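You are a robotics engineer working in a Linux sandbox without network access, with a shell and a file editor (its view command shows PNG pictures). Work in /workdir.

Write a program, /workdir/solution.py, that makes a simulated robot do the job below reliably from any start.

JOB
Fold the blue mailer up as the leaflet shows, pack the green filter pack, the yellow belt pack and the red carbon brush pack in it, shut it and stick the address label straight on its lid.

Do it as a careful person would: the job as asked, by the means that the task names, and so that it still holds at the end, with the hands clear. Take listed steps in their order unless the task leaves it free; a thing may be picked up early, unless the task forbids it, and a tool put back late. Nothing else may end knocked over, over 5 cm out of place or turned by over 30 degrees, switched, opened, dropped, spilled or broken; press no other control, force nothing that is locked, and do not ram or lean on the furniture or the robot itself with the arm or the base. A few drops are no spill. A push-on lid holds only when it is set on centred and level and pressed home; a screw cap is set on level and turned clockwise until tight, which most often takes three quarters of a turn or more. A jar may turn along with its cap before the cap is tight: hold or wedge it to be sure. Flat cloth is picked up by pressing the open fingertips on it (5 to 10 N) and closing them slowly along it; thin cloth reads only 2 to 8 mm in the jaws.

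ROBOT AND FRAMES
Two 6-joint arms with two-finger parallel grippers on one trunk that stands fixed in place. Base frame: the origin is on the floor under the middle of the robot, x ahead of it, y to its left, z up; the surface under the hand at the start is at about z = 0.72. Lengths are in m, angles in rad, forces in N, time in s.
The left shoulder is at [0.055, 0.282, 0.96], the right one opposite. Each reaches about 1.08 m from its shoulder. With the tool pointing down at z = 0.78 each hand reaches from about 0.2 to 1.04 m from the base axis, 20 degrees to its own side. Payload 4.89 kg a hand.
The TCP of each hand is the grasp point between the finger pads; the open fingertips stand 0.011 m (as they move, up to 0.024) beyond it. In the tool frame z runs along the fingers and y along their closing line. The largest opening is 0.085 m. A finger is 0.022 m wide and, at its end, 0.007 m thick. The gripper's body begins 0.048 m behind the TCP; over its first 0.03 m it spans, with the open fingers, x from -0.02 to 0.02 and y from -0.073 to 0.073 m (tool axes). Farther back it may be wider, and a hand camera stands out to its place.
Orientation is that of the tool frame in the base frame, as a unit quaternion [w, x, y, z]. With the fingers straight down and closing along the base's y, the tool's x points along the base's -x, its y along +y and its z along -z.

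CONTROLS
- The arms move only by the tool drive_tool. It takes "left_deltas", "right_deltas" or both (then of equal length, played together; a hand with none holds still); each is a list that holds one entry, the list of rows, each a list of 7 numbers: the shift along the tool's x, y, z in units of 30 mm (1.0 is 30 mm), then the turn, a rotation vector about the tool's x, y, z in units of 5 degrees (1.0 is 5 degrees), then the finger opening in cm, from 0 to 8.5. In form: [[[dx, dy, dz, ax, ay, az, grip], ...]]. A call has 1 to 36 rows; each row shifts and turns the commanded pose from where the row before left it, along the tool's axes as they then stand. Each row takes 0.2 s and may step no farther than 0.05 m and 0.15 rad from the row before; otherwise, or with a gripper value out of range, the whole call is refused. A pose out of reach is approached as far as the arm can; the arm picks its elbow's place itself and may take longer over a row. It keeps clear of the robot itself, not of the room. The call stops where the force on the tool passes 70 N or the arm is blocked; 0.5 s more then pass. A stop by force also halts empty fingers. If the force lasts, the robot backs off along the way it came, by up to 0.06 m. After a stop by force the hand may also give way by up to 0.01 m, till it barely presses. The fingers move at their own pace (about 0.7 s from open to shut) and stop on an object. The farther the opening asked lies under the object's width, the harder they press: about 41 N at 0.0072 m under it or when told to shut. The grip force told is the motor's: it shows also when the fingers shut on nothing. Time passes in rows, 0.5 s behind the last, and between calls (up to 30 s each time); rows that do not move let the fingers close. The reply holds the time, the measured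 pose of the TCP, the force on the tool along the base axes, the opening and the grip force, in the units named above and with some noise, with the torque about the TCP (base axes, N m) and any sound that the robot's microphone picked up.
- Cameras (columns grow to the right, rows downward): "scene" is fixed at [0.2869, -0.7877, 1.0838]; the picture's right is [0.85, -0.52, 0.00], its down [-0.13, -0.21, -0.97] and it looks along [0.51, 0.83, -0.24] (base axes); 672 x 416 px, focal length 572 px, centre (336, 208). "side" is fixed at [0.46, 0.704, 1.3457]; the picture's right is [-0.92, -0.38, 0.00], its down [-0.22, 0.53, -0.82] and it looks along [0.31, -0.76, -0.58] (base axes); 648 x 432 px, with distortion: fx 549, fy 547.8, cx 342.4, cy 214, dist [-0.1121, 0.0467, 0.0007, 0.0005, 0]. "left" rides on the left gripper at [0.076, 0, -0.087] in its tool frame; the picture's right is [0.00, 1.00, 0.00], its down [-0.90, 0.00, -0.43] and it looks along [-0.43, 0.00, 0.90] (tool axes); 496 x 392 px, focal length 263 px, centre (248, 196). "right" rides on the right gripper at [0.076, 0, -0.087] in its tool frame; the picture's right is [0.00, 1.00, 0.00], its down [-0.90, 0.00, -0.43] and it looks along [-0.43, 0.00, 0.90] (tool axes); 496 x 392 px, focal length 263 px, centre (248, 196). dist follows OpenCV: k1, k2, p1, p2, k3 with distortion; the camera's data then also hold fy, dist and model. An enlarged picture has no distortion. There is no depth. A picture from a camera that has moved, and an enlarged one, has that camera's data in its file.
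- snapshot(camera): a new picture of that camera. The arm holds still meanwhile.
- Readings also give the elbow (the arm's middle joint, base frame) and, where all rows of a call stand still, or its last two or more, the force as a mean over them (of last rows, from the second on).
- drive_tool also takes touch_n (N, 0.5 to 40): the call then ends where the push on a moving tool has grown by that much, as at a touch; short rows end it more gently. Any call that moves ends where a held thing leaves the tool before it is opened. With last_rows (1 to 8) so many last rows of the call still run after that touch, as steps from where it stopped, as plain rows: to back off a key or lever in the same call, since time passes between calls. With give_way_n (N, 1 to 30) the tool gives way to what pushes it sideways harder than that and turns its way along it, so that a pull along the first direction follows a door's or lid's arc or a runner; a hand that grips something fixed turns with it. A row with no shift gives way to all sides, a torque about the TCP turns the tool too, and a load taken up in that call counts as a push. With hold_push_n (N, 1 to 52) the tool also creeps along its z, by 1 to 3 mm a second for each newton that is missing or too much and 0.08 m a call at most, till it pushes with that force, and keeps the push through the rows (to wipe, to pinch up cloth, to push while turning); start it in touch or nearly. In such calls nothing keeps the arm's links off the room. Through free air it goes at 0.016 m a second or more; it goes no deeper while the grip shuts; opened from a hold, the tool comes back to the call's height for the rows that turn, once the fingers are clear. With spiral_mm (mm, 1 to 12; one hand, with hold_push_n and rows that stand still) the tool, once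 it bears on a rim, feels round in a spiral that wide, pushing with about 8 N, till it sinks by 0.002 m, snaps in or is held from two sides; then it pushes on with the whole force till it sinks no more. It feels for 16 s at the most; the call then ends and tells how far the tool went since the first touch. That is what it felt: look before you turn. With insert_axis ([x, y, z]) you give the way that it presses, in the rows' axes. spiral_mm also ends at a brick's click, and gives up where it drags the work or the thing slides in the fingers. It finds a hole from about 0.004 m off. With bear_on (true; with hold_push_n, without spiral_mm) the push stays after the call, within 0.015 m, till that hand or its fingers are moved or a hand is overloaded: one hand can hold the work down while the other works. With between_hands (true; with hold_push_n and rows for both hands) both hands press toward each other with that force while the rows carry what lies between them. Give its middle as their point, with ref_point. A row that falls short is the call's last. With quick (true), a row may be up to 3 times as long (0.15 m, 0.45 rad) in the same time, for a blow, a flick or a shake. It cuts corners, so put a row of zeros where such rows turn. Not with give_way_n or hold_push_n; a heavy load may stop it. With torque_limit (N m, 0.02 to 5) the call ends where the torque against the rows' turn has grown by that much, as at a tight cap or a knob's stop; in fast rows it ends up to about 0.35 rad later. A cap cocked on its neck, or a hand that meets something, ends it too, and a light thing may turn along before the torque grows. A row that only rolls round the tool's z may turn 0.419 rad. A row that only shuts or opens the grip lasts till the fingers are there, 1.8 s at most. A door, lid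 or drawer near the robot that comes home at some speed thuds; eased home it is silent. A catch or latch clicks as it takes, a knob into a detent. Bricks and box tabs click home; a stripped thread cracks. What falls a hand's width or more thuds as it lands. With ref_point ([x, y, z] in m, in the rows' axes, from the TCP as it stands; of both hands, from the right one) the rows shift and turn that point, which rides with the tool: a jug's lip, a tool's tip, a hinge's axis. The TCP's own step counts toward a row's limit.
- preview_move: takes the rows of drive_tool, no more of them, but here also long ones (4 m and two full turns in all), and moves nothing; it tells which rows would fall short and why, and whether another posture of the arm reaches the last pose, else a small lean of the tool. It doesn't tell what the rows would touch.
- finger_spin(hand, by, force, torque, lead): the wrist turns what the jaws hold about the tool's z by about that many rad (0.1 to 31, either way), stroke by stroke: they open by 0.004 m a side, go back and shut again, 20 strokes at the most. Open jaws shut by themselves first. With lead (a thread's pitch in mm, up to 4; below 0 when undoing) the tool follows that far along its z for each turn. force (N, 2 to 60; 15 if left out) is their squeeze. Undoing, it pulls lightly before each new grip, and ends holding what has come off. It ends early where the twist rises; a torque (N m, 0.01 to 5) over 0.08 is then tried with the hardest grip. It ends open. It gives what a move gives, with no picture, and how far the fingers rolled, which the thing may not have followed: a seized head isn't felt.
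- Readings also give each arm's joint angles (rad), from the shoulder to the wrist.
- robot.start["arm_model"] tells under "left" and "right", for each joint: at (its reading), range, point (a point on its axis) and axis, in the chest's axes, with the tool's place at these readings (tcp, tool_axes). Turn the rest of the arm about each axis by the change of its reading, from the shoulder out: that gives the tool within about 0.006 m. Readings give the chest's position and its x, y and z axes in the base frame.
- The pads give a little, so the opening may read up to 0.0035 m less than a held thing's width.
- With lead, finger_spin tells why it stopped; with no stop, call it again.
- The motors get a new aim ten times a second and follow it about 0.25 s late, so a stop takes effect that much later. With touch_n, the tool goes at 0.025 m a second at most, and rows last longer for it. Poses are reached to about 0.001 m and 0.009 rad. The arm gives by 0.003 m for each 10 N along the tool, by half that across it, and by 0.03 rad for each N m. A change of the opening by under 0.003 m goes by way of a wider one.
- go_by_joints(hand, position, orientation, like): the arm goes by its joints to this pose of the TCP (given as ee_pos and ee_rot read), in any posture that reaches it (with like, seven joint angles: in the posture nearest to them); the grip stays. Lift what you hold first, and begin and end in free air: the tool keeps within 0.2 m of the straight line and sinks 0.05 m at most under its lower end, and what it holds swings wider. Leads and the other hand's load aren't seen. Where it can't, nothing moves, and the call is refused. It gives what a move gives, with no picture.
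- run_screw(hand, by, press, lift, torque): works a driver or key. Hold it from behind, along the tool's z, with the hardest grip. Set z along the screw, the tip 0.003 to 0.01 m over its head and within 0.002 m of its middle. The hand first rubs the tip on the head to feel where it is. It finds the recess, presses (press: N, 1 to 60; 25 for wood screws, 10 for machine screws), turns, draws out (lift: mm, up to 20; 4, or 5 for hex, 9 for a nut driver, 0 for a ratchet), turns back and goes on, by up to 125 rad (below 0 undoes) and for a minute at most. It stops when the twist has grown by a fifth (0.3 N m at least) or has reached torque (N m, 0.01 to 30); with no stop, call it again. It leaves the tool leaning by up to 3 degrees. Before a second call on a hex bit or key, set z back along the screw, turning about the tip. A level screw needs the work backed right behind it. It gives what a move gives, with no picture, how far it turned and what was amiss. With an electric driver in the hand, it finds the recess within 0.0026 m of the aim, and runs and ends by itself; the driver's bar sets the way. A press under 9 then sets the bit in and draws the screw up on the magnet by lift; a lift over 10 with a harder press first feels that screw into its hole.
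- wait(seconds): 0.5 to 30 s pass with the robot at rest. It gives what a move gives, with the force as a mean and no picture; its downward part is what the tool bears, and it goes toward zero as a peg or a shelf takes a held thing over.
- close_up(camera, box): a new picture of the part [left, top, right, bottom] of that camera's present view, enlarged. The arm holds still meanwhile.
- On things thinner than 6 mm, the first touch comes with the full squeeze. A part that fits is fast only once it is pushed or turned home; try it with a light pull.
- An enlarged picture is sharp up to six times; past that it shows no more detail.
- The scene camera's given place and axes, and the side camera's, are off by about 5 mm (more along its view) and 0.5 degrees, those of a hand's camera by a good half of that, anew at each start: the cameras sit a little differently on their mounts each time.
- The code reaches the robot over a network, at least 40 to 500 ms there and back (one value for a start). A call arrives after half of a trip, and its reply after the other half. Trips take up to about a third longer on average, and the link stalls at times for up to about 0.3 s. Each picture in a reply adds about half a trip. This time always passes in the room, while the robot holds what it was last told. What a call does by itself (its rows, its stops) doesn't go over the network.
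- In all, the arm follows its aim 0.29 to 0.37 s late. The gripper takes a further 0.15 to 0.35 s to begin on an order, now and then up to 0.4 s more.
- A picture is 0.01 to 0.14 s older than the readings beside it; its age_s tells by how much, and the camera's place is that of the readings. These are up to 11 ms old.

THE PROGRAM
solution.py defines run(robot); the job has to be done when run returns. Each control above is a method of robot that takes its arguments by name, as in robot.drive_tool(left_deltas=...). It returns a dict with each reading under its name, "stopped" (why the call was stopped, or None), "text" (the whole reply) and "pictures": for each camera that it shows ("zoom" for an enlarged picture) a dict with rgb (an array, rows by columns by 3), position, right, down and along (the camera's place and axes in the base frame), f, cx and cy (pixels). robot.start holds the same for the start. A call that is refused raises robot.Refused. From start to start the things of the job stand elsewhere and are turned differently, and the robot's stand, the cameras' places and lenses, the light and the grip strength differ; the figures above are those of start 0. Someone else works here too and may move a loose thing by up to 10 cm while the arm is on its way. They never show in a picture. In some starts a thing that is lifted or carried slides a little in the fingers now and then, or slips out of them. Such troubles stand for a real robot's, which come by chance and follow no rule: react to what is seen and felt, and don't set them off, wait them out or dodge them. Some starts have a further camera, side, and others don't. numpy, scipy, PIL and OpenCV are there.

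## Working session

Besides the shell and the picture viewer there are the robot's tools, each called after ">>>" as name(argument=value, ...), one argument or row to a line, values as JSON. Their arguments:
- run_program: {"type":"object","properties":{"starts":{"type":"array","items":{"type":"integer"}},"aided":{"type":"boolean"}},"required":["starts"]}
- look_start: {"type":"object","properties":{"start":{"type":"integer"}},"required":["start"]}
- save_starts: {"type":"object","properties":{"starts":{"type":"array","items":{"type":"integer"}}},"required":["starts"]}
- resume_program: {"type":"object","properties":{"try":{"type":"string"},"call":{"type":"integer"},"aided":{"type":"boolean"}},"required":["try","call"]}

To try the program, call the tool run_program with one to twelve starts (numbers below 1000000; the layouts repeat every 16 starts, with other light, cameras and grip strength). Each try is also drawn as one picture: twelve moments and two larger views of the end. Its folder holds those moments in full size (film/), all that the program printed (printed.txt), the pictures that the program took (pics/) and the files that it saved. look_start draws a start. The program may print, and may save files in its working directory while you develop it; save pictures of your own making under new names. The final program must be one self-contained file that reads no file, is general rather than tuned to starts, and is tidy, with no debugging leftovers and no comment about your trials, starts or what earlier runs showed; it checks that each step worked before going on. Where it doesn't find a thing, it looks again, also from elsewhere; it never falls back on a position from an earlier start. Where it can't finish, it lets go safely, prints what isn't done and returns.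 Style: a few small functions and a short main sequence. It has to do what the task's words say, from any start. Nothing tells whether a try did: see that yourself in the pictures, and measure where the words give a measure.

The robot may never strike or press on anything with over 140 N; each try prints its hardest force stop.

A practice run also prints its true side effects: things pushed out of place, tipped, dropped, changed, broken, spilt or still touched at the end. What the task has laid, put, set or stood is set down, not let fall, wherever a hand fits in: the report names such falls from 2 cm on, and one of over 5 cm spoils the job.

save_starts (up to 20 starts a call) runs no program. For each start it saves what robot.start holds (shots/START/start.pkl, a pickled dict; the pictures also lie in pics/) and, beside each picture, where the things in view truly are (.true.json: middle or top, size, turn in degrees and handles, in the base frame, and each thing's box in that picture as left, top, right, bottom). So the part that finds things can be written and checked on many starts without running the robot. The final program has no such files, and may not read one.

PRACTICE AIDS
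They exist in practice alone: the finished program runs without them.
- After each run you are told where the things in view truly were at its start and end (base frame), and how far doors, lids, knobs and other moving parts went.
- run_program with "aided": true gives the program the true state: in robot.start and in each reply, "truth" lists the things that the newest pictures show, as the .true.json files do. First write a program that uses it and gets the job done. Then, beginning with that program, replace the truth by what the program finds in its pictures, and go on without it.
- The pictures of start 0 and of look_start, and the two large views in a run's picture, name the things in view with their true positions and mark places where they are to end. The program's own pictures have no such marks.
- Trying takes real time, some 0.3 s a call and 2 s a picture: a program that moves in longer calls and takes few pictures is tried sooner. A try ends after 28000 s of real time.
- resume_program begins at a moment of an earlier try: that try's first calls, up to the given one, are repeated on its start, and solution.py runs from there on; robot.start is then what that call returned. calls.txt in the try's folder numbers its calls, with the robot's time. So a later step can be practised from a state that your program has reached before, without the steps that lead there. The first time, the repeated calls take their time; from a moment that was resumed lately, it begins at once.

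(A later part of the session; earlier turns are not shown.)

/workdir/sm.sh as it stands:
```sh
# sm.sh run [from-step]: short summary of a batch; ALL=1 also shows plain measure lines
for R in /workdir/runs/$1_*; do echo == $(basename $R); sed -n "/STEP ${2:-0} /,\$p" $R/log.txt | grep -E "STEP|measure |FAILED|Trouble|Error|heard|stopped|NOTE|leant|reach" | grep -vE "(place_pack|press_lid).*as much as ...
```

>>> run_program(
  starts=[135,136,141,142,143,139,140,144],
)

```text
start 135: the program ran to its end; ended at 894 s after 404 calls; force stops 0; side effects: none; picture: runs/088_start135/film.png
truly, at the start (base frame, m): blue mailer middle [0.695, 0.059, 0.721], turned -80.0 degrees; green filter pack middle [0.721, 0.403, 0.729], turned 17.0 degrees; blue mailer inside top [0.699, 0.06, 0.723], turned -80.0 degrees; yellow belt pack middle [0.847, 0.412, 0.728], turned 10.0 degrees; red carbon brush pack middle [0.782, 0.307, 0.729], turned 155.0 degrees; address label middle [0.69, -0.246, 0.795], turned -77.0 degrees; blue mailer right front ear middle [0.633, -0.072, 0.721], turned to -0.0 degrees (shut 90.0, open 0.0); blue mailer front wall middle [0.612, 0.045, 0.721], turned to 0.0 degrees (shut 90.0, open 0.0); blue mailer right outer wall middle [0.717, -0.069, 0.721], turned to -0.0 degrees (shut 90.0, open 0.0); blue mailer right wall top middle [0.723, -0.103, 0.721], turned to 0.0 degrees (shut 90.0, open 0.0); blue mailer right inner wall middle [0.729, -0.137, 0.721], turned to 0.0 degrees (shut 90.0, open 0.0); label feeder middle [0.737, -0.235, 0.757], turned -77.0 degrees; blue mailer left inner wall middle [0.661, 0.255, 0.721], turned to 0.0 degrees (shut 90.0, open 0.0); blue mailer right back ear middle [0.798,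 -0.043, 0.721], turned to 0.0 degrees (shut 90.0, open 0.0); blue mailer left front ear middle [0.593, 0.162, 0.721], turned to -0.0 degrees (shut 90.0, open 0.0); blue mailer left wall top middle [0.667, 0.222, 0.721], turned to 0.0 degrees (shut 90.0, open 0.0)
truly, at the end (base frame, m): blue mailer middle [0.605, 0.104, 0.721], turned -93.0 degrees; green filter pack middle [0.604, 0.051, 0.732], turned -4.0 degrees; blue mailer inside top [0.609, 0.104, 0.723], turned -93.0 degrees; yellow belt pack middle [0.613, 0.112, 0.731], turned -3.0 degrees; red carbon brush pack middle [0.61, 0.16, 0.732], turned 177.0 degrees; address label middle [0.605, 0.089, 0.784], turned -93.0 degrees; blue mailer left wall top middle [0.61, 0.199, 0.785], turned to 81.0 degrees (shut 90.0, open 0.0); blue mailer right wall top middle [0.601, 0.009, 0.784], turned to 92.9 degrees (shut 90.0, open 0.0); blue mailer left lid wing middle [0.611, 0.191, 0.759], turned to 89.1 degrees (shut 90.0, open 0.0); blue mailer left front ear middle [0.579, 0.201, 0.752], turned to 89.5 degrees (shut 90.0, open 0.0); blue mailer left outer wall middle [0.61, 0.202, 0.753], turned to 89.6 degrees (shut 90.0, open 0.0); blue mailer right front ear middle [0.57, 0.01, 0.752], turned to 89.5 degrees (shut 90.0, open 0.0); blue mailer right lid wing middle [0.603, 0.018, 0.759], turned to 91.4 degrees (shut 90.0, open 0.0); blue mailer left inner wall middle [0.61, 0.195, 0.755], turned to 98.3 degrees (shut 90.0, open 0.0); blue mailer right outer wall middle [0.601, 0.006, 0.753], turned to 89.6 degrees (shut 90.0, open 0.0); blue mailer right inner wall middle [0.601, 0.013, 0.753], turned to 86.4 degrees (shut 90.0, open 0.0)
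truly, parts that move: blue mailer right front ear turns from 90 (shut) to 0 (open) degrees: -0 at the start, -48.8 to 166.3 on the way, 89.5 at the end; blue mailer front wall turns from 90 (shut) to 0 (open) degrees: 0 at the start, 0 to 152.3 on the way, 89.1 at the end; blue mailer right outer wall turns from 90 (shut) to 0 (open) degrees: -0 at the start, -0 to 90.5 on the way, 89.6 at the end; blue mailer right wall top turns from 90 (shut) to 0 (open) degrees: 0 at the start, -0.3 to 94.9 on the way, 92.9 at the end; blue mailer right inner wall turns from 90 (shut) to 0 (open) degrees: 0 at the start, 0 to 110 on the way, 86.4 at the end; blue mailer left inner wall turns from 90 (shut) to 0 (open) degrees: 0 at the start, 0 to 109.8 on the way, 98.3 at the end; blue mailer right back ear turns from 90 (shut) to 0 (open) degrees: 0 at the start, -27.8 to 153.5 on the way, 89.5 at the end; blue mailer left front ear turns from 90 (shut) to 0 (open) degrees: -0 at the start, -48.8 to 164.5 on the way, 89.5 at the end

start 136: the program ran to its end; ended at 844 s after 377 calls; force stops 0; side effects: none; picture: runs/088_start136/film.png
truly, at the start (base frame, m): blue mailer middle [0.763, 0.055, 0.721], turned -96.0 degrees; green filter pack middle [0.76, 0.425, 0.729], turned -19.0 degrees; blue mailer inside top [0.767, 0.055, 0.723], turned -96.0 degrees; yellow belt pack middle [1.048, 0.378, 0.728], turned -108.0 degrees; red carbon brush pack middle [0.964, 0.283, 0.729], turned 45.0 degrees; address label middle [1.009, -0.247, 0.795], turned -79.0 degrees; blue mailer right front ear middle [0.668, -0.054, 0.721], turned to -0.0 degrees (shut 90.0, open 0.0); blue mailer right wall top middle [0.747, -0.109, 0.721], turned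 to 0.0 degrees (shut 90.0, open 0.0); blue mailer right outer wall middle [0.75, -0.074, 0.721], turned to -0.0 degrees (shut 90.0, open 0.0); blue mailer right inner wall middle [0.743, -0.143, 0.721], turned to 0.0 degrees (shut 90.0, open 0.0); blue mailer front wall middle [0.679, 0.064, 0.721], turned to -0.0 degrees (shut 90.0, open 0.0); blue mailer right back ear middle [0.834, -0.071, 0.721], turned to 0.0 degrees (shut 90.0, open 0.0); blue mailer back wall middle [0.848, 0.047, 0.721], turned to -0.0 degrees (shut 90.0, open 0.0); blue mailer left front ear middle [0.692, 0.182, 0.721], turned to -0.0 degrees (shut 90.0, open 0.0); blue mailer right lid wing middle [0.92, -0.072, 0.721], turned to 0.0 degrees (shut 90.0, open 0.0); blue mailer left outer wall middle [0.777, 0.185, 0.721], turned to -0.0 degrees (shut 90.0, open 0.0)
truly, at the end (base frame, m): blue mailer middle [0.759, 0.05, 0.721], turned -93.0 degrees; green filter pack middle [0.757, -0.002, 0.732], turned -4.0 degrees; blue mailer inside top [0.763, 0.05, 0.723], turned -93.0 degrees; yellow belt pack middle [0.761, 0.058, 0.731], turned 177.0 degrees; red carbon brush pack middle [0.767, 0.108, 0.732], turned -3.0 degrees; address label middle [0.758, 0.035, 0.784], turned -93.0 degrees; blue mailer left wall top middle [0.764, 0.145, 0.785], turned to 87.7 degrees (shut 90.0, open 0.0); blue mailer right wall top middle [0.754, -0.045, 0.785], turned to 86.5 degrees (shut 90.0, open 0.0); blue mailer left front ear middle [0.734, 0.147, 0.752], turned to 89.5 degrees (shut 90.0, open 0.0); blue mailer left lid wing middle [0.765, 0.137, 0.759], turned to 91.1 degrees (shut 90.0, open 0.0); blue mailer left outer wall middle [0.765, 0.149, 0.753], turned to 89.6 degrees (shut 90.0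, open 0.0); blue mailer right lid wing middle [0.756, -0.037, 0.759], turned to 89.1 degrees (shut 90.0, open 0.0); blue mailer right front ear middle [0.724, -0.043, 0.752], turned to 89.5 degrees (shut 90.0, open 0.0); blue mailer right outer wall middle [0.754, -0.048, 0.753], turned to 89.6 degrees (shut 90.0, open 0.0); blue mailer left inner wall middle [0.764, 0.142, 0.754], turned to 91.7 degrees (shut 90.0, open 0.0); blue mailer right inner wall middle [0.754, -0.041, 0.754], turned to 92.8 degrees (shut 90.0, open 0.0)
truly, parts that move: blue mailer right front ear turns from 90 (shut) to 0 (open) degrees: -0 at the start, -32.2 to 165.2 on the way, 89.5 at the end; blue mailer right wall top turns from 90 (shut) to 0 (open) degrees: 0 at the start, -0.3 to 88.3 on the way, 86.5 at the end; blue mailer right outer wall turns from 90 (shut) to 0 (open) degrees: -0 at the start, -0 to 90.5 on the way, 89.6 at the end; blue mailer right inner wall turns from 90 (shut) to 0 (open) degrees: 0 at the start, 0 to 109.9 on the way, 92.8 at the end; blue mailer front wall turns from 90 (shut) to 0 (open) degrees: -0 at the start, -0 to 148.1 on the way, 89.1 at the end; blue mailer right back ear turns from 90 (shut) to 0 (open) degrees: 0 at the start, -30.3 to 156.5 on the way, 89.5 at the end; blue mailer back wall turns from 90 (shut) to 0 (open) degrees: -0 at the start, -0 to 149.1 on the way, 91.2 at the end; blue mailer left front ear turns from 90 (shut) to 0 (open) degrees: -0 at the start, -32.2 to 164.3 on the way, 89.5 at the end

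start 141: the program ran to its end; ended at 940 s after 356 calls; force stops 0; side effects: none; picture: runs/088_start141/film.png
truly, at the start (base frame, m): blue mailer middle [0.757, -0.003, 0.721], turned -101.0 degrees; green filter pack middle [0.711, 0.273, 0.729], turned 153.0 degrees; blue mailer inside top [0.761, -0.004, 0.723], turned -101.0 degrees; yellow belt pack middle [0.933, 0.309, 0.728], turned 33.0 degrees; red carbon brush pack middle [0.749, 0.366, 0.729], turned -96.0 degrees; address label middle [0.897, -0.288, 0.795], turned -98.0 degrees; blue mailer right front ear middle [0.652, -0.103, 0.721], turned to -0.0 degrees (shut 90.0, open 0.0); blue mailer left inner wall middle [0.795, 0.192, 0.721], turned to 0.0 degrees (shut 90.0, open 0.0); blue mailer right wall top middle [0.725, -0.165, 0.721], turned to 0.0 degrees (shut 90.0, open 0.0); blue mailer right inner wall middle [0.719, -0.198, 0.721], turned to 0.0 degrees (shut 90.0, open 0.0); blue mailer right outer wall middle [0.732, -0.131, 0.721], turned to -0.0 degrees (shut 90.0, open 0.0); blue mailer front wall middle [0.673, 0.013, 0.721], turned to 0.0 degrees (shut 90.0, open 0.0); blue mailer left wall top middle [0.788, 0.159, 0.721], turned to 0.0 degrees (shut 90.0, open 0.0); blue mailer left front ear middle [0.697, 0.129, 0.721], turned to -0.0 degrees (shut 90.0, open 0.0); blue mailer left outer wall middle [0.781, 0.125, 0.721], turned to -0.0 degrees (shut 90.0, open 0.0); blue mailer right back ear middle [0.816, -0.135, 0.721], turned to 0.0 degrees (shut 90.0, open 0.0)
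truly, at the end (base frame, m): blue mailer middle [0.711, -0.072, 0.721], turned -87.0 degrees; green filter pack middle [0.716, -0.12, 0.732], turned -177.0 degrees; blue mailer inside top [0.715, -0.071, 0.723], turned -87.0 degrees; yellow belt pack middle [0.717, -0.062, 0.731], turned 4.0 degrees; red carbon brush pack middle [0.708, -0.016, 0.732], turned 180.0 degrees; address label middle [0.712, -0.088, 0.784], turned -87.0 degrees; blue mailer right wall top middle [0.716, -0.167, 0.785], turned to 88.4 degrees (shut 90.0, open 0.0); blue mailer left wall top middle [0.705, 0.023, 0.784], turned to 90.9 degrees (shut 90.0, open 0.0); blue mailer left front ear middle [0.675, 0.022, 0.752], turned to 89.5 degrees (shut 90.0, open 0.0); blue mailer right lid wing middle [0.717, -0.158, 0.759], turned to 92.0 degrees (shut 90.0, open 0.0); blue mailer right front ear middle [0.686, -0.168, 0.752], turned to 89.5 degrees (shut 90.0, open 0.0); blue mailer left lid wing middle [0.707, 0.014, 0.759], turned to 92.7 degrees (shut 90.0, open 0.0); blue mailer right outer wall middle [0.716, -0.17, 0.753], turned to 89.6 degrees (shut 90.0, open 0.0); blue mailer left outer wall middle [0.705, 0.027, 0.753], turned to 89.6 degrees (shut 90.0, open 0.0); blue mailer right inner wall middle [0.716, -0.163, 0.754], turned to 91.0 degrees (shut 90.0, open 0.0); blue mailer left inner wall middle [0.705, 0.02, 0.753], turned to 88.5 degrees (shut 90.0, open 0.0)
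truly, parts that move: blue mailer right front ear turns from 90 (shut) to 0 (open) degrees: -0 at the start, -44.1 to 166.4 on the way, 89.5 at the end; blue mailer left inner wall turns from 90 (shut) to 0 (open) degrees: 0 at the start, 0 to 109.7 on the way, 88.5 at the end; blue mailer right wall top turns from 90 (shut) to 0 (open) degrees: 0 at the start, -0.4 to 89.9 on the way, 88.4 at the end; blue mailer right inner wall turns from 90 (shut) to 0 (open) degrees: 0 at the start, 0 to 108.3 on the way, 91 at the end; blue mailer right outer wall turns from 90 (shut) to 0 (open) degrees: -0 at the start, -0.1 to 90.5 on the way, 89.6 at the end; blue mailer front wall turns from 90 (shut) to 0 (open) degrees: 0 at the start, 0 to 151 on the way, 89.1 at the end; blue mailer left wall top turns from 90 (shut) to 0 (open) degrees: 0 at the start, 0 to 94.7 on the way, 90.9 at the end; blue mailer left front ear turns from 90 (shut) to 0 (open) degrees: -0 at the start, -44.1 to 164.1 on the way, 89.5 at the end

start 142: the program ran to its end; ended at 828 s after 342 calls; force stops 0; side effects: none; picture: runs/088_start142/film.png
truly, at the start (base frame, m): blue mailer middle [0.732, 0.098, 0.721], turned -74.0 degrees; green filter pack middle [0.871, 0.426, 0.729], turned 87.0 degrees; blue mailer inside top [0.736, 0.099, 0.723], turned -74.0 degrees; yellow belt pack middle [0.669, 0.439, 0.728], turned -99.0 degrees; red carbon brush pack middle [0.819, 0.322, 0.729], turned 169.0 degrees; address label middle [0.771, -0.206, 0.795], turned -113.0 degrees; blue mailer left inner wall middle [0.678, 0.29, 0.721], turned to 0.0 degrees (shut 90.0, open 0.0); blue mailer left wall top middle [0.688, 0.257, 0.721], turned to 0.0 degrees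 (shut 90.0, open 0.0); blue mailer left outer wall middle [0.697, 0.224, 0.721], turned to -0.0 degrees (shut 90.0, open 0.0); blue mailer left front ear middle [0.62, 0.19, 0.721], turned to -0.0 degrees (shut 90.0, open 0.0); blue mailer left back ear middle [0.781, 0.235, 0.721], turned to 0.0 degrees (shut 90.0, open 0.0); blue mailer right front ear middle [0.683, -0.038, 0.721], turned to -0.0 degrees (shut 90.0, open 0.0); blue mailer front wall middle [0.65, 0.076, 0.721], turned to 0.0 degrees (shut 90.0, open 0.0); blue mailer left lid wing middle [0.865, 0.25, 0.721], turned to 0.0 degrees (shut 90.0, open 0.0); blue mailer right outer wall middle [0.767, -0.027, 0.721], turned to -0.0 degrees (shut 90.0, open 0.0); blue mailer right wall top middle [0.776, -0.06, 0.721], turned to 0.0 degrees (shut 90.0, open 0.0)
truly, at the end (base frame, m): blue mailer middle [0.654, 0.153, 0.721], turned -95.0 degrees; green filter pack middle [0.656, 0.156, 0.732], turned -5.0 degrees; blue mailer inside top [0.658, 0.152, 0.723], turned -95.0 degrees; yellow belt pack middle [0.651, 0.095, 0.731], turned 175.0 degrees; red carbon brush pack middle [0.663, 0.212, 0.732], turned 173.0 degrees; address label middle [0.651, 0.134, 0.784], turned -95.0 degrees; blue mailer left wall top middle [0.662, 0.248, 0.784], turned to 91.8 degrees (shut 90.0, open 0.0); blue mailer right wall top middle [0.646, 0.058, 0.784], turned to 92.0 degrees (shut 90.0, open 0.0); blue mailer left front ear middle [0.632, 0.25, 0.752], turned to 89.5 degrees (shut 90.0, open 0.0); blue mailer left lid wing middle [0.663, 0.239, 0.759], turned to 90.1 degrees (shut 90.0, open 0.0); blue mailer left outer wall middle [0.663, 0.251, 0.753], turned to 89.6 degrees (shut 90.0, open 0.0); blue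 mailer right front ear middle [0.616, 0.061, 0.752], turned to 89.5 degrees (shut 90.0, open 0.0); blue mailer right lid wing middle [0.648, 0.067, 0.759], turned to 93.3 degrees (shut 90.0, open 0.0); blue mailer right outer wall middle [0.646, 0.054, 0.753], turned to 89.6 degrees (shut 90.0, open 0.0); blue mailer left inner wall middle [0.662, 0.244, 0.753], turned to 87.6 degrees (shut 90.0, open 0.0); blue mailer right inner wall middle [0.646, 0.062, 0.753], turned to 87.3 degrees (shut 90.0, open 0.0)
truly, parts that move: blue mailer left inner wall turns from 90 (shut) to 0 (open) degrees: 0 at the start, 0 to 109.6 on the way, 87.6 at the end; blue mailer left wall top turns from 90 (shut) to 0 (open) degrees: 0 at the start, 0 to 98.8 on the way, 91.8 at the end; blue mailer left outer wall turns from 90 (shut) to 0 (open) degrees: -0 at the start, -0.1 to 90.4 on the way, 89.6 at the end; blue mailer left front ear turns from 90 (shut) to 0 (open) degrees: -0 at the start, -33.9 to 165.3 on the way, 89.5 at the end; blue mailer left back ear turns from 90 (shut) to 0 (open) degrees: 0 at the start, -32.1 to 158.7 on the way, 89.5 at the end; blue mailer right front ear turns from 90 (shut) to 0 (open) degrees: -0 at the start, -33.9 to 162.7 on the way, 89.5 at the end; blue mailer front wall turns from 90 (shut) to 0 (open) degrees: 0 at the start, 0 to 148.6 on the way, 89.1 at the end; blue mailer left lid wing turns from 90 (shut) to 0 (open) degrees: 0 at the start, 0 to 160.2 on the way, 90.1 at the end

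start 143: the program ran to its end; ended at 813 s after 341 calls; force stops 0; side effects: none; picture: runs/088_start143/film.png
truly, at the start (base frame, m): blue mailer middle [0.713, -0.056, 0.721], turned -79.0 degrees; green filter pack middle [0.773, 0.216, 0.729], turned 50.0 degrees; blue mailer inside top [0.717, -0.055, 0.723], turned -79.0 degrees; yellow belt pack middle [0.983, 0.263, 0.728], turned -132.0 degrees; red carbon brush pack middle [1.004, 0.14, 0.729], turned -107.0 degrees; address label middle [0.859, -0.393, 0.795], turned -90.0 degrees; blue mailer left inner wall middle [0.675, 0.14, 0.721], turned to 0.0 degrees (shut 90.0, open 0.0); blue mailer left wall top middle [0.681, 0.106, 0.721], turned to 0.0 degrees (shut 90.0, open 0.0); blue mailer left outer wall middle [0.688, 0.072, 0.721], turned to -0.0 degrees (shut 90.0, open 0.0); blue mailer left front ear middle [0.608, 0.045, 0.721], turned to -0.0 degrees (shut 90.0, open 0.0); blue mailer left back ear middle [0.772, 0.077, 0.721], turned to 0.0 degrees (shut 90.0, open 0.0); blue mailer right front ear middle [0.654, -0.188, 0.721], turned to -0.0 degrees (shut 90.0, open 0.0); blue mailer right inner wall middle [0.751, -0.251, 0.721], turned to 0.0 degrees (shut 90.0, open 0.0); blue mailer right wall top middle [0.745, -0.217, 0.721], turned to 0.0 degrees (shut 90.0, open 0.0); blue mailer right outer wall middle [0.738, -0.183, 0.721], turned to -0.0 degrees (shut 90.0, open 0.0); blue mailer left lid wing middle [0.857, 0.085, 0.721], turned to 0.0 degrees (shut 90.0, open 0.0)
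truly, at the end (base frame, m): blue mailer middle [0.708, -0.057, 0.721], turned -90.0 degrees; green filter pack middle [0.71, -0.107, 0.732], turned -2.0 degrees; blue mailer inside top [0.712, -0.057, 0.723], turned -90.0 degrees; yellow belt pack middle [0.71, -0.001, 0.731], turned -180.0 degrees; red carbon brush pack middle [0.709, -0.052, 0.732], turned 180.0 degrees; address label middle [0.705, -0.076, 0.784], turned -90.0 degrees; blue mailer right wall top middle [0.708, -0.152, 0.785], turned to 86.8 degrees (shut 90.0, open 0.0); blue mailer left wall top middle [0.709, 0.039, 0.785], turned to 88.3 degrees (shut 90.0, open 0.0); blue mailer right front ear middle [0.678, -0.152, 0.752], turned to 89.5 degrees (shut 90.0, open 0.0); blue mailer right lid wing middle [0.709, -0.142, 0.759], turned to 93.3 degrees (shut 90.0, open 0.0); blue mailer right outer wall middle [0.708, -0.155, 0.753], turned to 89.6 degrees (shut 90.0, open 0.0); blue mailer left front ear middle [0.678, 0.039, 0.752], turned to 89.5 degrees (shut 90.0, open 0.0); blue mailer left lid wing middle [0.71, 0.03, 0.759], turned to 91.8 degrees (shut 90.0, open 0.0); blue mailer left outer wall middle [0.709, 0.042, 0.753], turned to 89.6 degrees (shut 90.0, open 0.0); blue mailer right inner wall middle [0.708, -0.148, 0.754], turned to 92.5 degrees (shut 90.0, open 0.0); blue mailer left inner wall middle [0.709, 0.035, 0.754], turned to 91.0 degrees (shut 90.0, open 0.0)
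truly, parts that move: blue mailer left inner wall turns from 90 (shut) to 0 (open) degrees: 0 at the start, -0.1 to 110 on the way, 91 at the end; blue mailer left wall top turns from 90 (shut) to 0 (open) degrees: 0 at the start, 0 to 89.7 on the way, 88.3 at the end; blue mailer left outer wall turns from 90 (shut) to 0 (open) degrees: -0 at the start, -0 to 90.4 on the way, 89.6 at the end; blue mailer left front ear turns from 90 (shut) to 0 (open) degrees: -0 at the start, -46.6 to 167.3 on the way, 89.5 at the end; blue mailer left back ear turns from 90 (shut) to 0 (open) degrees: 0 at the start, -29.7 to 157 on the way, 89.5 at the end; blue mailer right front ear turns from 90 (shut) to 0 (open) degrees: -0 at the start, -46.6 to 162 on the way, 89.5 at the end; blue mailer right inner wall turns from 90 (shut) to 0 (open) degrees: 0 at the start, 0 to 109.7 on the way, 92.5 at the end; blue mailer right wall top turns from 90 (shut) to 0 (open) degrees: 0 at the start, -0.3 to 88.3 on the way, 86.8 at the end

start 139: the program ran to its end; ended at 832 s after 365 calls; force stops 0; side effects: none; picture: runs/088_start139/film.png
truly, at the start (base frame, m): blue mailer middle [0.648, -0.106, 0.721], turned -77.0 degrees; green filter pack middle [0.462, 0.15, 0.729], turned 71.0 degrees; blue mailer inside top [0.652, -0.105, 0.723], turned -77.0 degrees; yellow belt pack middle [0.644, 0.342, 0.728], turned -124.0 degrees; red carbon brush pack middle [0.686, 0.23, 0.729], turned -66.0 degrees; address label middle [0.94, -0.314, 0.795], turned -49.0 degrees; blue mailer right outer wall middle [0.679, -0.233, 0.721], turned to -0.0 degrees (shut 90.0, open 0.0); blue mailer right back ear middle [0.757, -0.202, 0.721], turned to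 0.0 degrees (shut 90.0, open 0.0); blue mailer right wall top middle [0.687, -0.267, 0.721], turned to 0.0 degrees (shut 90.0, open 0.0); blue mailer right inner wall middle [0.695, -0.3, 0.721], turned to 0.0 degrees (shut 90.0, open 0.0); blue mailer right front ear middle [0.595, -0.241, 0.721], turned to -0.0 degrees (shut 90.0, open 0.0); blue mailer right lid wing middle [0.838, -0.174, 0.721], turned to 0.0 degrees (shut 90.0, open 0.0); blue mailer back wall middle [0.731, -0.086, 0.721], turned to -0.0 degrees (shut 90.0, open 0.0); blue mailer front wall middle [0.566, -0.126, 0.721], turned to 0.0 degrees (shut 90.0, open 0.0); blue mailer lid middle [0.812, -0.067, 0.721], turned to -0.0 degrees (shut 90.0, open 0.0); blue mailer left inner wall middle [0.602, 0.087, 0.721], turned to 0.0 degrees (shut 90.0, open 0.0)
truly, at the end (base frame, m): blue mailer middle [0.613, -0.12, 0.721], turned -50.0 degrees; green filter pack middle [0.649, -0.156, 0.732], turned -141.0 degrees; blue mailer inside top [0.616, -0.117, 0.723], turned -50.0 degrees; yellow belt pack middle [0.583, -0.074, 0.731], turned -140.0 degrees; red carbon brush pack middle [0.615, -0.114, 0.732], turned 39.0 degrees; address label middle [0.62, -0.133, 0.784], turned -50.0 degrees; blue mailer left wall top middle [0.552, -0.047, 0.784], turned to 90.7 degrees (shut 90.0, open 0.0); blue mailer right wall top middle [0.674, -0.193, 0.785], turned to 90.4 degrees (shut 90.0, open 0.0); blue mailer left lid wing middle [0.558, -0.052, 0.759], turned to 90.1 degrees (shut 90.0, open 0.0); blue mailer left front ear middle [0.529, -0.066, 0.752], turned to 89.5 degrees (shut 90.0, open 0.0); blue mailer left outer wall middle [0.55, -0.044, 0.753], turned to 89.6 degrees (shut 90.0,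 open 0.0); blue mailer right front ear middle [0.65, -0.213, 0.752], turned to 89.5 degrees (shut 90.0, open 0.0); blue mailer right lid wing middle [0.669, -0.185, 0.759], turned to 92.9 degrees (shut 90.0, open 0.0); blue mailer right outer wall middle [0.676, -0.196, 0.753], turned to 89.6 degrees (shut 90.0, open 0.0); blue mailer left inner wall middle [0.555, -0.05, 0.753], turned to 88.6 degrees (shut 90.0, open 0.0); blue mailer right inner wall middle [0.671, -0.19, 0.754], turned to 89.0 degrees (shut 90.0, open 0.0)
truly, parts that move: blue mailer right outer wall turns from 90 (shut) to 0 (open) degrees: -0 at the start, -0 to 90.5 on the way, 89.6 at the end; blue mailer right back ear turns from 90 (shut) to 0 (open) degrees: 0 at the start, -32.9 to 156.1 on the way, 89.5 at the end; blue mailer right wall top turns from 90 (shut) to 0 (open) degrees: 0 at the start, -0.4 to 92.1 on the way, 90.4 at the end; blue mailer right inner wall turns from 90 (shut) to 0 (open) degrees: 0 at the start, 0 to 110 on the way, 89 at the end; blue mailer right front ear turns from 90 (shut) to 0 (open) degrees: -0 at the start, -44 to 169.6 on the way, 89.5 at the end; blue mailer right lid wing turns from 90 (shut) to 0 (open) degrees: 0 at the start, 0 to 168.7 on the way, 92.9 at the end; blue mailer back wall turns from 90 (shut) to 0 (open) degrees: -0 at the start, -0 to 149.5 on the way, 91.2 at the end; blue mailer front wall turns from 90 (shut) to 0 (open) degrees: 0 at the start, 0 to 151.1 on the way, 89.1 at the end

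start 140: the program ran to its end; ended at 935 s after 374 calls; force stops 0; side effects: none; picture: runs/088_start140/film.png
truly, at the start (base frame, m): blue mailer middle [0.576, -0.161, 0.721], turned -57.0 degrees; green filter pack middle [0.604, 0.23, 0.729], turned -31.0 degrees; blue mailer inside top [0.579, -0.158, 0.723], turned -57.0 degrees; yellow belt pack middle [0.575, 0.094, 0.728], turned 116.0 degrees; red carbon brush pack middle [0.346, 0.036, 0.729], turned 64.0 degrees; address label middle [0.873, -0.241, 0.795], turned -62.0 degrees; leaflet middle [0.87, 0.077, 0.869], turned -44.0 degrees; blue mailer left lid wing middle [0.656, 0.024, 0.721], turned to 0.0 degrees (shut 90.0, open 0.0); blue mailer right inner wall middle [0.686, -0.327, 0.721], turned to 0.0 degrees (shut 90.0, open 0.0); blue mailer right wall top middle [0.667, -0.298, 0.721], turned to 0.0 degrees (shut 90.0, open 0.0); blue mailer right outer wall middle [0.648, -0.269, 0.721], turned to -0.0 degrees (shut 90.0, open 0.0); blue mailer right front ear middle [0.571, -0.306, 0.721], turned to -0.0 degrees (shut 90.0, open 0.0); blue mailer left back ear middle [0.581, -0.016, 0.721], turned to 0.0 degrees (shut 90.0, open 0.0); blue mailer right back ear middle [0.711, -0.214, 0.721], turned to 0.0 degrees (shut 90.0, open 0.0); blue mailer left inner wall middle [0.467, 0.006, 0.721], turned to 0.0 degrees (shut 90.0, open 0.0); blue mailer tuck flap middle [0.783, -0.024, 0.721], turned to -0.0 degrees (shut 90.0, open 0.0)
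truly, at the end (base frame, m): blue mailer middle [0.56, -0.212, 0.721], turned -51.0 degrees; green filter pack middle [0.566, -0.215, 0.732], turned 39.0 degrees; blue mailer inside top [0.563, -0.209, 0.723], turned -51.0 degrees; yellow belt pack middle [0.529, -0.168, 0.731], turned -144.0 degrees; red carbon brush pack middle [0.596, -0.255, 0.732], turned -140.0 degrees; address label middle [0.57, -0.225, 0.784], turned -50.0 degrees; blue mailer left wall top middle [0.499, -0.138, 0.785], turned to 88.2 degrees (shut 90.0, open 0.0); blue mailer right wall top middle [0.62, -0.285, 0.784], turned to 90.6 degrees (shut 90.0, open 0.0); blue mailer left lid wing middle [0.506, -0.144, 0.759], turned to 91.8 degrees (shut 90.0, open 0.0); blue mailer right front ear middle [0.597, -0.304, 0.752], turned to 89.5 degrees (shut 90.0, open 0.0); blue mailer left front ear middle [0.476, -0.157, 0.752], turned to 89.5 degrees (shut 90.0, open 0.0); blue mailer right lid wing middle [0.615, -0.277, 0.759], turned to 94.6 degrees (shut 90.0, open 0.0); blue mailer left outer wall middle [0.497, -0.135, 0.753], turned to 89.6 degrees (shut 90.0, open 0.0); blue mailer right outer wall middle [0.622, -0.288, 0.753], turned to 89.6 degrees (shut 90.0, open 0.0); blue mailer left inner wall middle [0.502, -0.141, 0.754], turned to 91.1 degrees (shut 90.0, open 0.0); blue mailer right inner wall middle [0.618, -0.282, 0.753], turned to 88.7 degrees (shut 90.0, open 0.0)
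truly, parts that move: blue mailer left lid wing turns from 90 (shut) to 0 (open) degrees: 0 at the start, 0 to 162.2 on the way, 91.8 at the end; blue mailer right inner wall turns from 90 (shut) to 0 (open) degrees: 0 at the start, 0 to 107.5 on the way, 88.7 at the end; blue mailer right wall top turns from 90 (shut) to 0 (open) degrees: 0 at the start, -0.4 to 92.1 on the way, 90.6 at the end; blue mailer right outer wall turns from 90 (shut) to 0 (open) degrees: -0 at the start, -0.1 to 90.4 on the way, 89.6 at the end; blue mailer right front ear turns from 90 (shut) to 0 (open) degrees: -0 at the start, -52.2 to 162.6 on the way, 89.5 at the end; blue mailer left back ear turns from 90 (shut) to 0 (open) degrees: 0 at the start, -31.4 to 155.6 on the way, 89.5 at the end; blue mailer right back ear turns from 90 (shut) to 0 (open) degrees: 0 at the start, -31.8 to 159.8 on the way, 89.5 at the end; blue mailer left inner wall turns from 90 (shut) to 0 (open) degrees: 0 at the start, 0 to 107.1 on the way, 91.1 at the end

start 144: the program ran to its end; ended at 944 s after 355 calls; force stops 0; side effects: none; picture: runs/088_start144/film.png
truly, at the start (base frame, m): blue mailer middle [0.676, -0.041, 0.721], turned -92.0 degrees; green filter pack middle [0.752, 0.267, 0.729], turned -176.0 degrees; blue mailer inside top [0.68, -0.041, 0.723], turned -92.0 degrees; yellow belt pack middle [0.934, 0.267, 0.728], turned 32.0 degrees; red carbon brush pack middle [0.905, 0.148, 0.729], turned -23.0 degrees; address label middle [0.806, -0.305, 0.795], turned -128.0 degrees; blue mailer right front ear middle [0.587, -0.155, 0.721], turned to -0.0 degrees (shut 90.0, open 0.0); blue mailer left inner wall middle [0.684, 0.158, 0.721],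 turned to 0.0 degrees (shut 90.0, open 0.0); blue mailer right outer wall middle [0.67, -0.17, 0.721], turned to -0.0 degrees (shut 90.0, open 0.0); blue mailer front wall middle [0.591, -0.037, 0.721], turned to 0.0 degrees (shut 90.0, open 0.0); blue mailer right wall top middle [0.669, -0.205, 0.721], turned to 0.0 degrees (shut 90.0, open 0.0); blue mailer right inner wall middle [0.667, -0.239, 0.721], turned to 0.0 degrees (shut 90.0, open 0.0); blue mailer left wall top middle [0.683, 0.124, 0.721], turned to 0.0 degrees (shut 90.0, open 0.0); blue mailer left outer wall middle [0.682, 0.089, 0.721], turned to -0.0 degrees (shut 90.0, open 0.0); blue mailer right back ear middle [0.754, -0.163, 0.721], turned to 0.0 degrees (shut 90.0, open 0.0); blue mailer left front ear middle [0.597, 0.081, 0.721], turned to -0.0 degrees (shut 90.0, open 0.0)
truly, at the end (base frame, m): blue mailer middle [0.655, -0.017, 0.721], turned -97.0 degrees; green filter pack middle [0.654, -0.067, 0.732], turned 176.0 degrees; blue mailer inside top [0.659, -0.017, 0.723], turned -97.0 degrees; yellow belt pack middle [0.661, -0.012, 0.731], turned -7.0 degrees; red carbon brush pack middle [0.664, 0.041, 0.732], turned -6.0 degrees; address label middle [0.659, -0.033, 0.784], turned -96.0 degrees; blue mailer right wall top middle [0.644, -0.111, 0.784], turned to 91.7 degrees (shut 90.0, open 0.0); blue mailer left wall top middle [0.666, 0.078, 0.785], turned to 87.4 degrees (shut 90.0, open 0.0); blue mailer right lid wing middle [0.646, -0.102, 0.759], turned to 92.4 degrees (shut 90.0, open 0.0); blue mailer right front ear middle [0.614, -0.108, 0.752], turned to 89.5 degrees (shut 90.0, open 0.0); blue mailer right outer wall middle [0.643, -0.114, 0.753], turned to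 89.6 degrees (shut 90.0, open 0.0); blue mailer right inner wall middle [0.644, -0.107, 0.753], turned to 87.7 degrees (shut 90.0, open 0.0); blue mailer left outer wall middle [0.666, 0.081, 0.753], turned to 89.6 degrees (shut 90.0, open 0.0); blue mailer left front ear middle [0.635, 0.081, 0.752], turned to 89.5 degrees (shut 90.0, open 0.0); blue mailer left lid wing middle [0.666, 0.068, 0.759], turned to 94.4 degrees (shut 90.0, open 0.0); blue mailer left inner wall middle [0.665, 0.074, 0.754], turned to 91.9 degrees (shut 90.0, open 0.0)
truly, parts that move: blue mailer right front ear turns from 90 (shut) to 0 (open) degrees: -0 at the start, -51.1 to 164.9 on the way, 89.5 at the end; blue mailer left inner wall turns from 90 (shut) to 0 (open) degrees: 0 at the start, 0 to 107 on the way, 91.9 at the end; blue mailer right outer wall turns from 90 (shut) to 0 (open) degrees: -0 at the start, -0 to 90.5 on the way, 89.6 at the end; blue mailer front wall turns from 90 (shut) to 0 (open) degrees: 0 at the start, 0 to 153 on the way, 89.1 at the end; blue mailer right wall top turns from 90 (shut) to 0 (open) degrees: 0 at the start, -0.3 to 93.9 on the way, 91.7 at the end; blue mailer right inner wall turns from 90 (shut) to 0 (open) degrees: 0 at the start, 0 to 109.2 on the way, 87.7 at the end; blue mailer left wall top turns from 90 (shut) to 0 (open) degrees: 0 at the start, 0 to 88.5 on the way, 87.4 at the end; blue mailer left outer wall turns from 90 (shut) to 0 (open) degrees: -0 at the start, -0.1 to 90.4 on the way, 89.6 at the end
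```

```bash
cd /workdir; cp main.py good_088.py; ./sm.sh 088 | cut -c1-200; tail -n 3 runs/088_*/printed.txt | cut -c1-200 | head -40
```

```text
== 088_start135
S1  0.94 moved [ 24.7 -13.1] 4.6 
S1  0.93 moved [13.5 -4.6] 3.5 
S9 #286 t=609 draw_pack>rake:1049 L[ 1.2 57. 24.1] F[ 0.6 -0.1 -0.4] g0.0 stopped in row 6 (left hand): the force on the tool changed by as much as was asked; the commanded pose now li
STEP 17 press the label down (call 393)
== 088_start136
S1  0.93 moved [8.3 0.3] -2.8 
S9 #241 t=519 pick_pack>rake:1049 L[274.2 342.5 23.5] F[-0.1 0.8 0.8] g0.0 stopped in row 6 (left hand): the force on the tool changed by as much as was asked; the commanded pose now li
S9 #259 t=556 draw_pack>rake:1049 L[ 4.6 59.1 24.2] F[ 0.5 -0.7 1.8] g0.0 stopped in row 6 (left hand): the force on the tool changed by as much as was asked; the commanded pose now li
STEP 17 press the label down (call 366)
== 088_start139
S1  0.89 moved [19.8 -4.3] -9.4 
S1  0.90 moved [15.8 -2.5] -6.6 
S11 #291 t=629 attempt>fold_wing:1200 L[ -3. 101.8 62.8] F[-1.3 -0.6 19.1] g64.1 R[ 83.7 -167.2 133.6] F[0.4 0.5 0.1] g0.0 right OOR: row 7 (row 7: joint 3 at its end (1 is at the shoul
STEP 17 press the label down (call 354)
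== 088_start140
S1  0.92 moved [12. 3.4] -2.6 
S1  0.91 moved [7.4 0.4] -1.8 
S9 #259 t=620 draw_pack>rake:1049 L[ 0.9 -53.9 24.2] F[0.7 0.3 0.6] g0.2 stopped in row 6 (left hand): the force on the tool changed by as much as was asked; the commanded pose now li
STEP 17 press the label down (call 363)
== 088_start141
S1  0.93 moved [15. 12.3] -4.0 
S1  0.94 moved [8.9 4.9] -2.3 
S9 #251 t=636 draw_pack>rake:1049 L[-0.3 58.9 24. ] F[ 0.4 -0.3 0.9] g0.0 stopped in row 6 (left hand): the force on the tool changed by as much as was asked; the commanded pose now li
STEP 17 press the label down (call 345)
== 088_start142
S1  0.93 moved [ 24.4 -12.2] 7.3 
S1  0.94 moved [14.7 -3.5] 4.8 
STEP 17 press the label down (call 331)
== 088_start143
S3  0.81 moved [ 6.4 -9.4] -7.3 F=88 B=42
S9 #199 t=463 pick_pack>rake:1049 L[272.6 323.5 23.4] F[0.4 0.1 0. ] g0.0 stopped in row 6 (left hand): the force on the tool changed by as much as was asked; the commanded pose now li
STEP 17 press the label down (call 330)
== 088_start144
S1  0.92 moved [ 9.3 -6.5] 1.0 
S9 #250 t=635 draw_pack>rake:1049 L[ 5.1 -54.5 24.2] F[0.1 0.5 0.8] g0.0 stopped in row 6 (left hand): the force on the tool changed by as much as was asked; the commanded pose now li
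S9  0.69 moved [ 4.2 -0.5] 0.0 F=88 B=92
STEP 17 press the label down (call 344)
==> runs/088_start135/printed.txt <==

==> runs/088_start136/printed.txt <==

==> runs/088_start139/printed.txt <==

==> runs/088_start140/printed.txt <==

==> runs/088_start141/printed.txt <==

==> runs/088_start142/printed.txt <==

==> runs/088_start143/printed.txt <==

==> runs/088_start144/printed.txt <==
```

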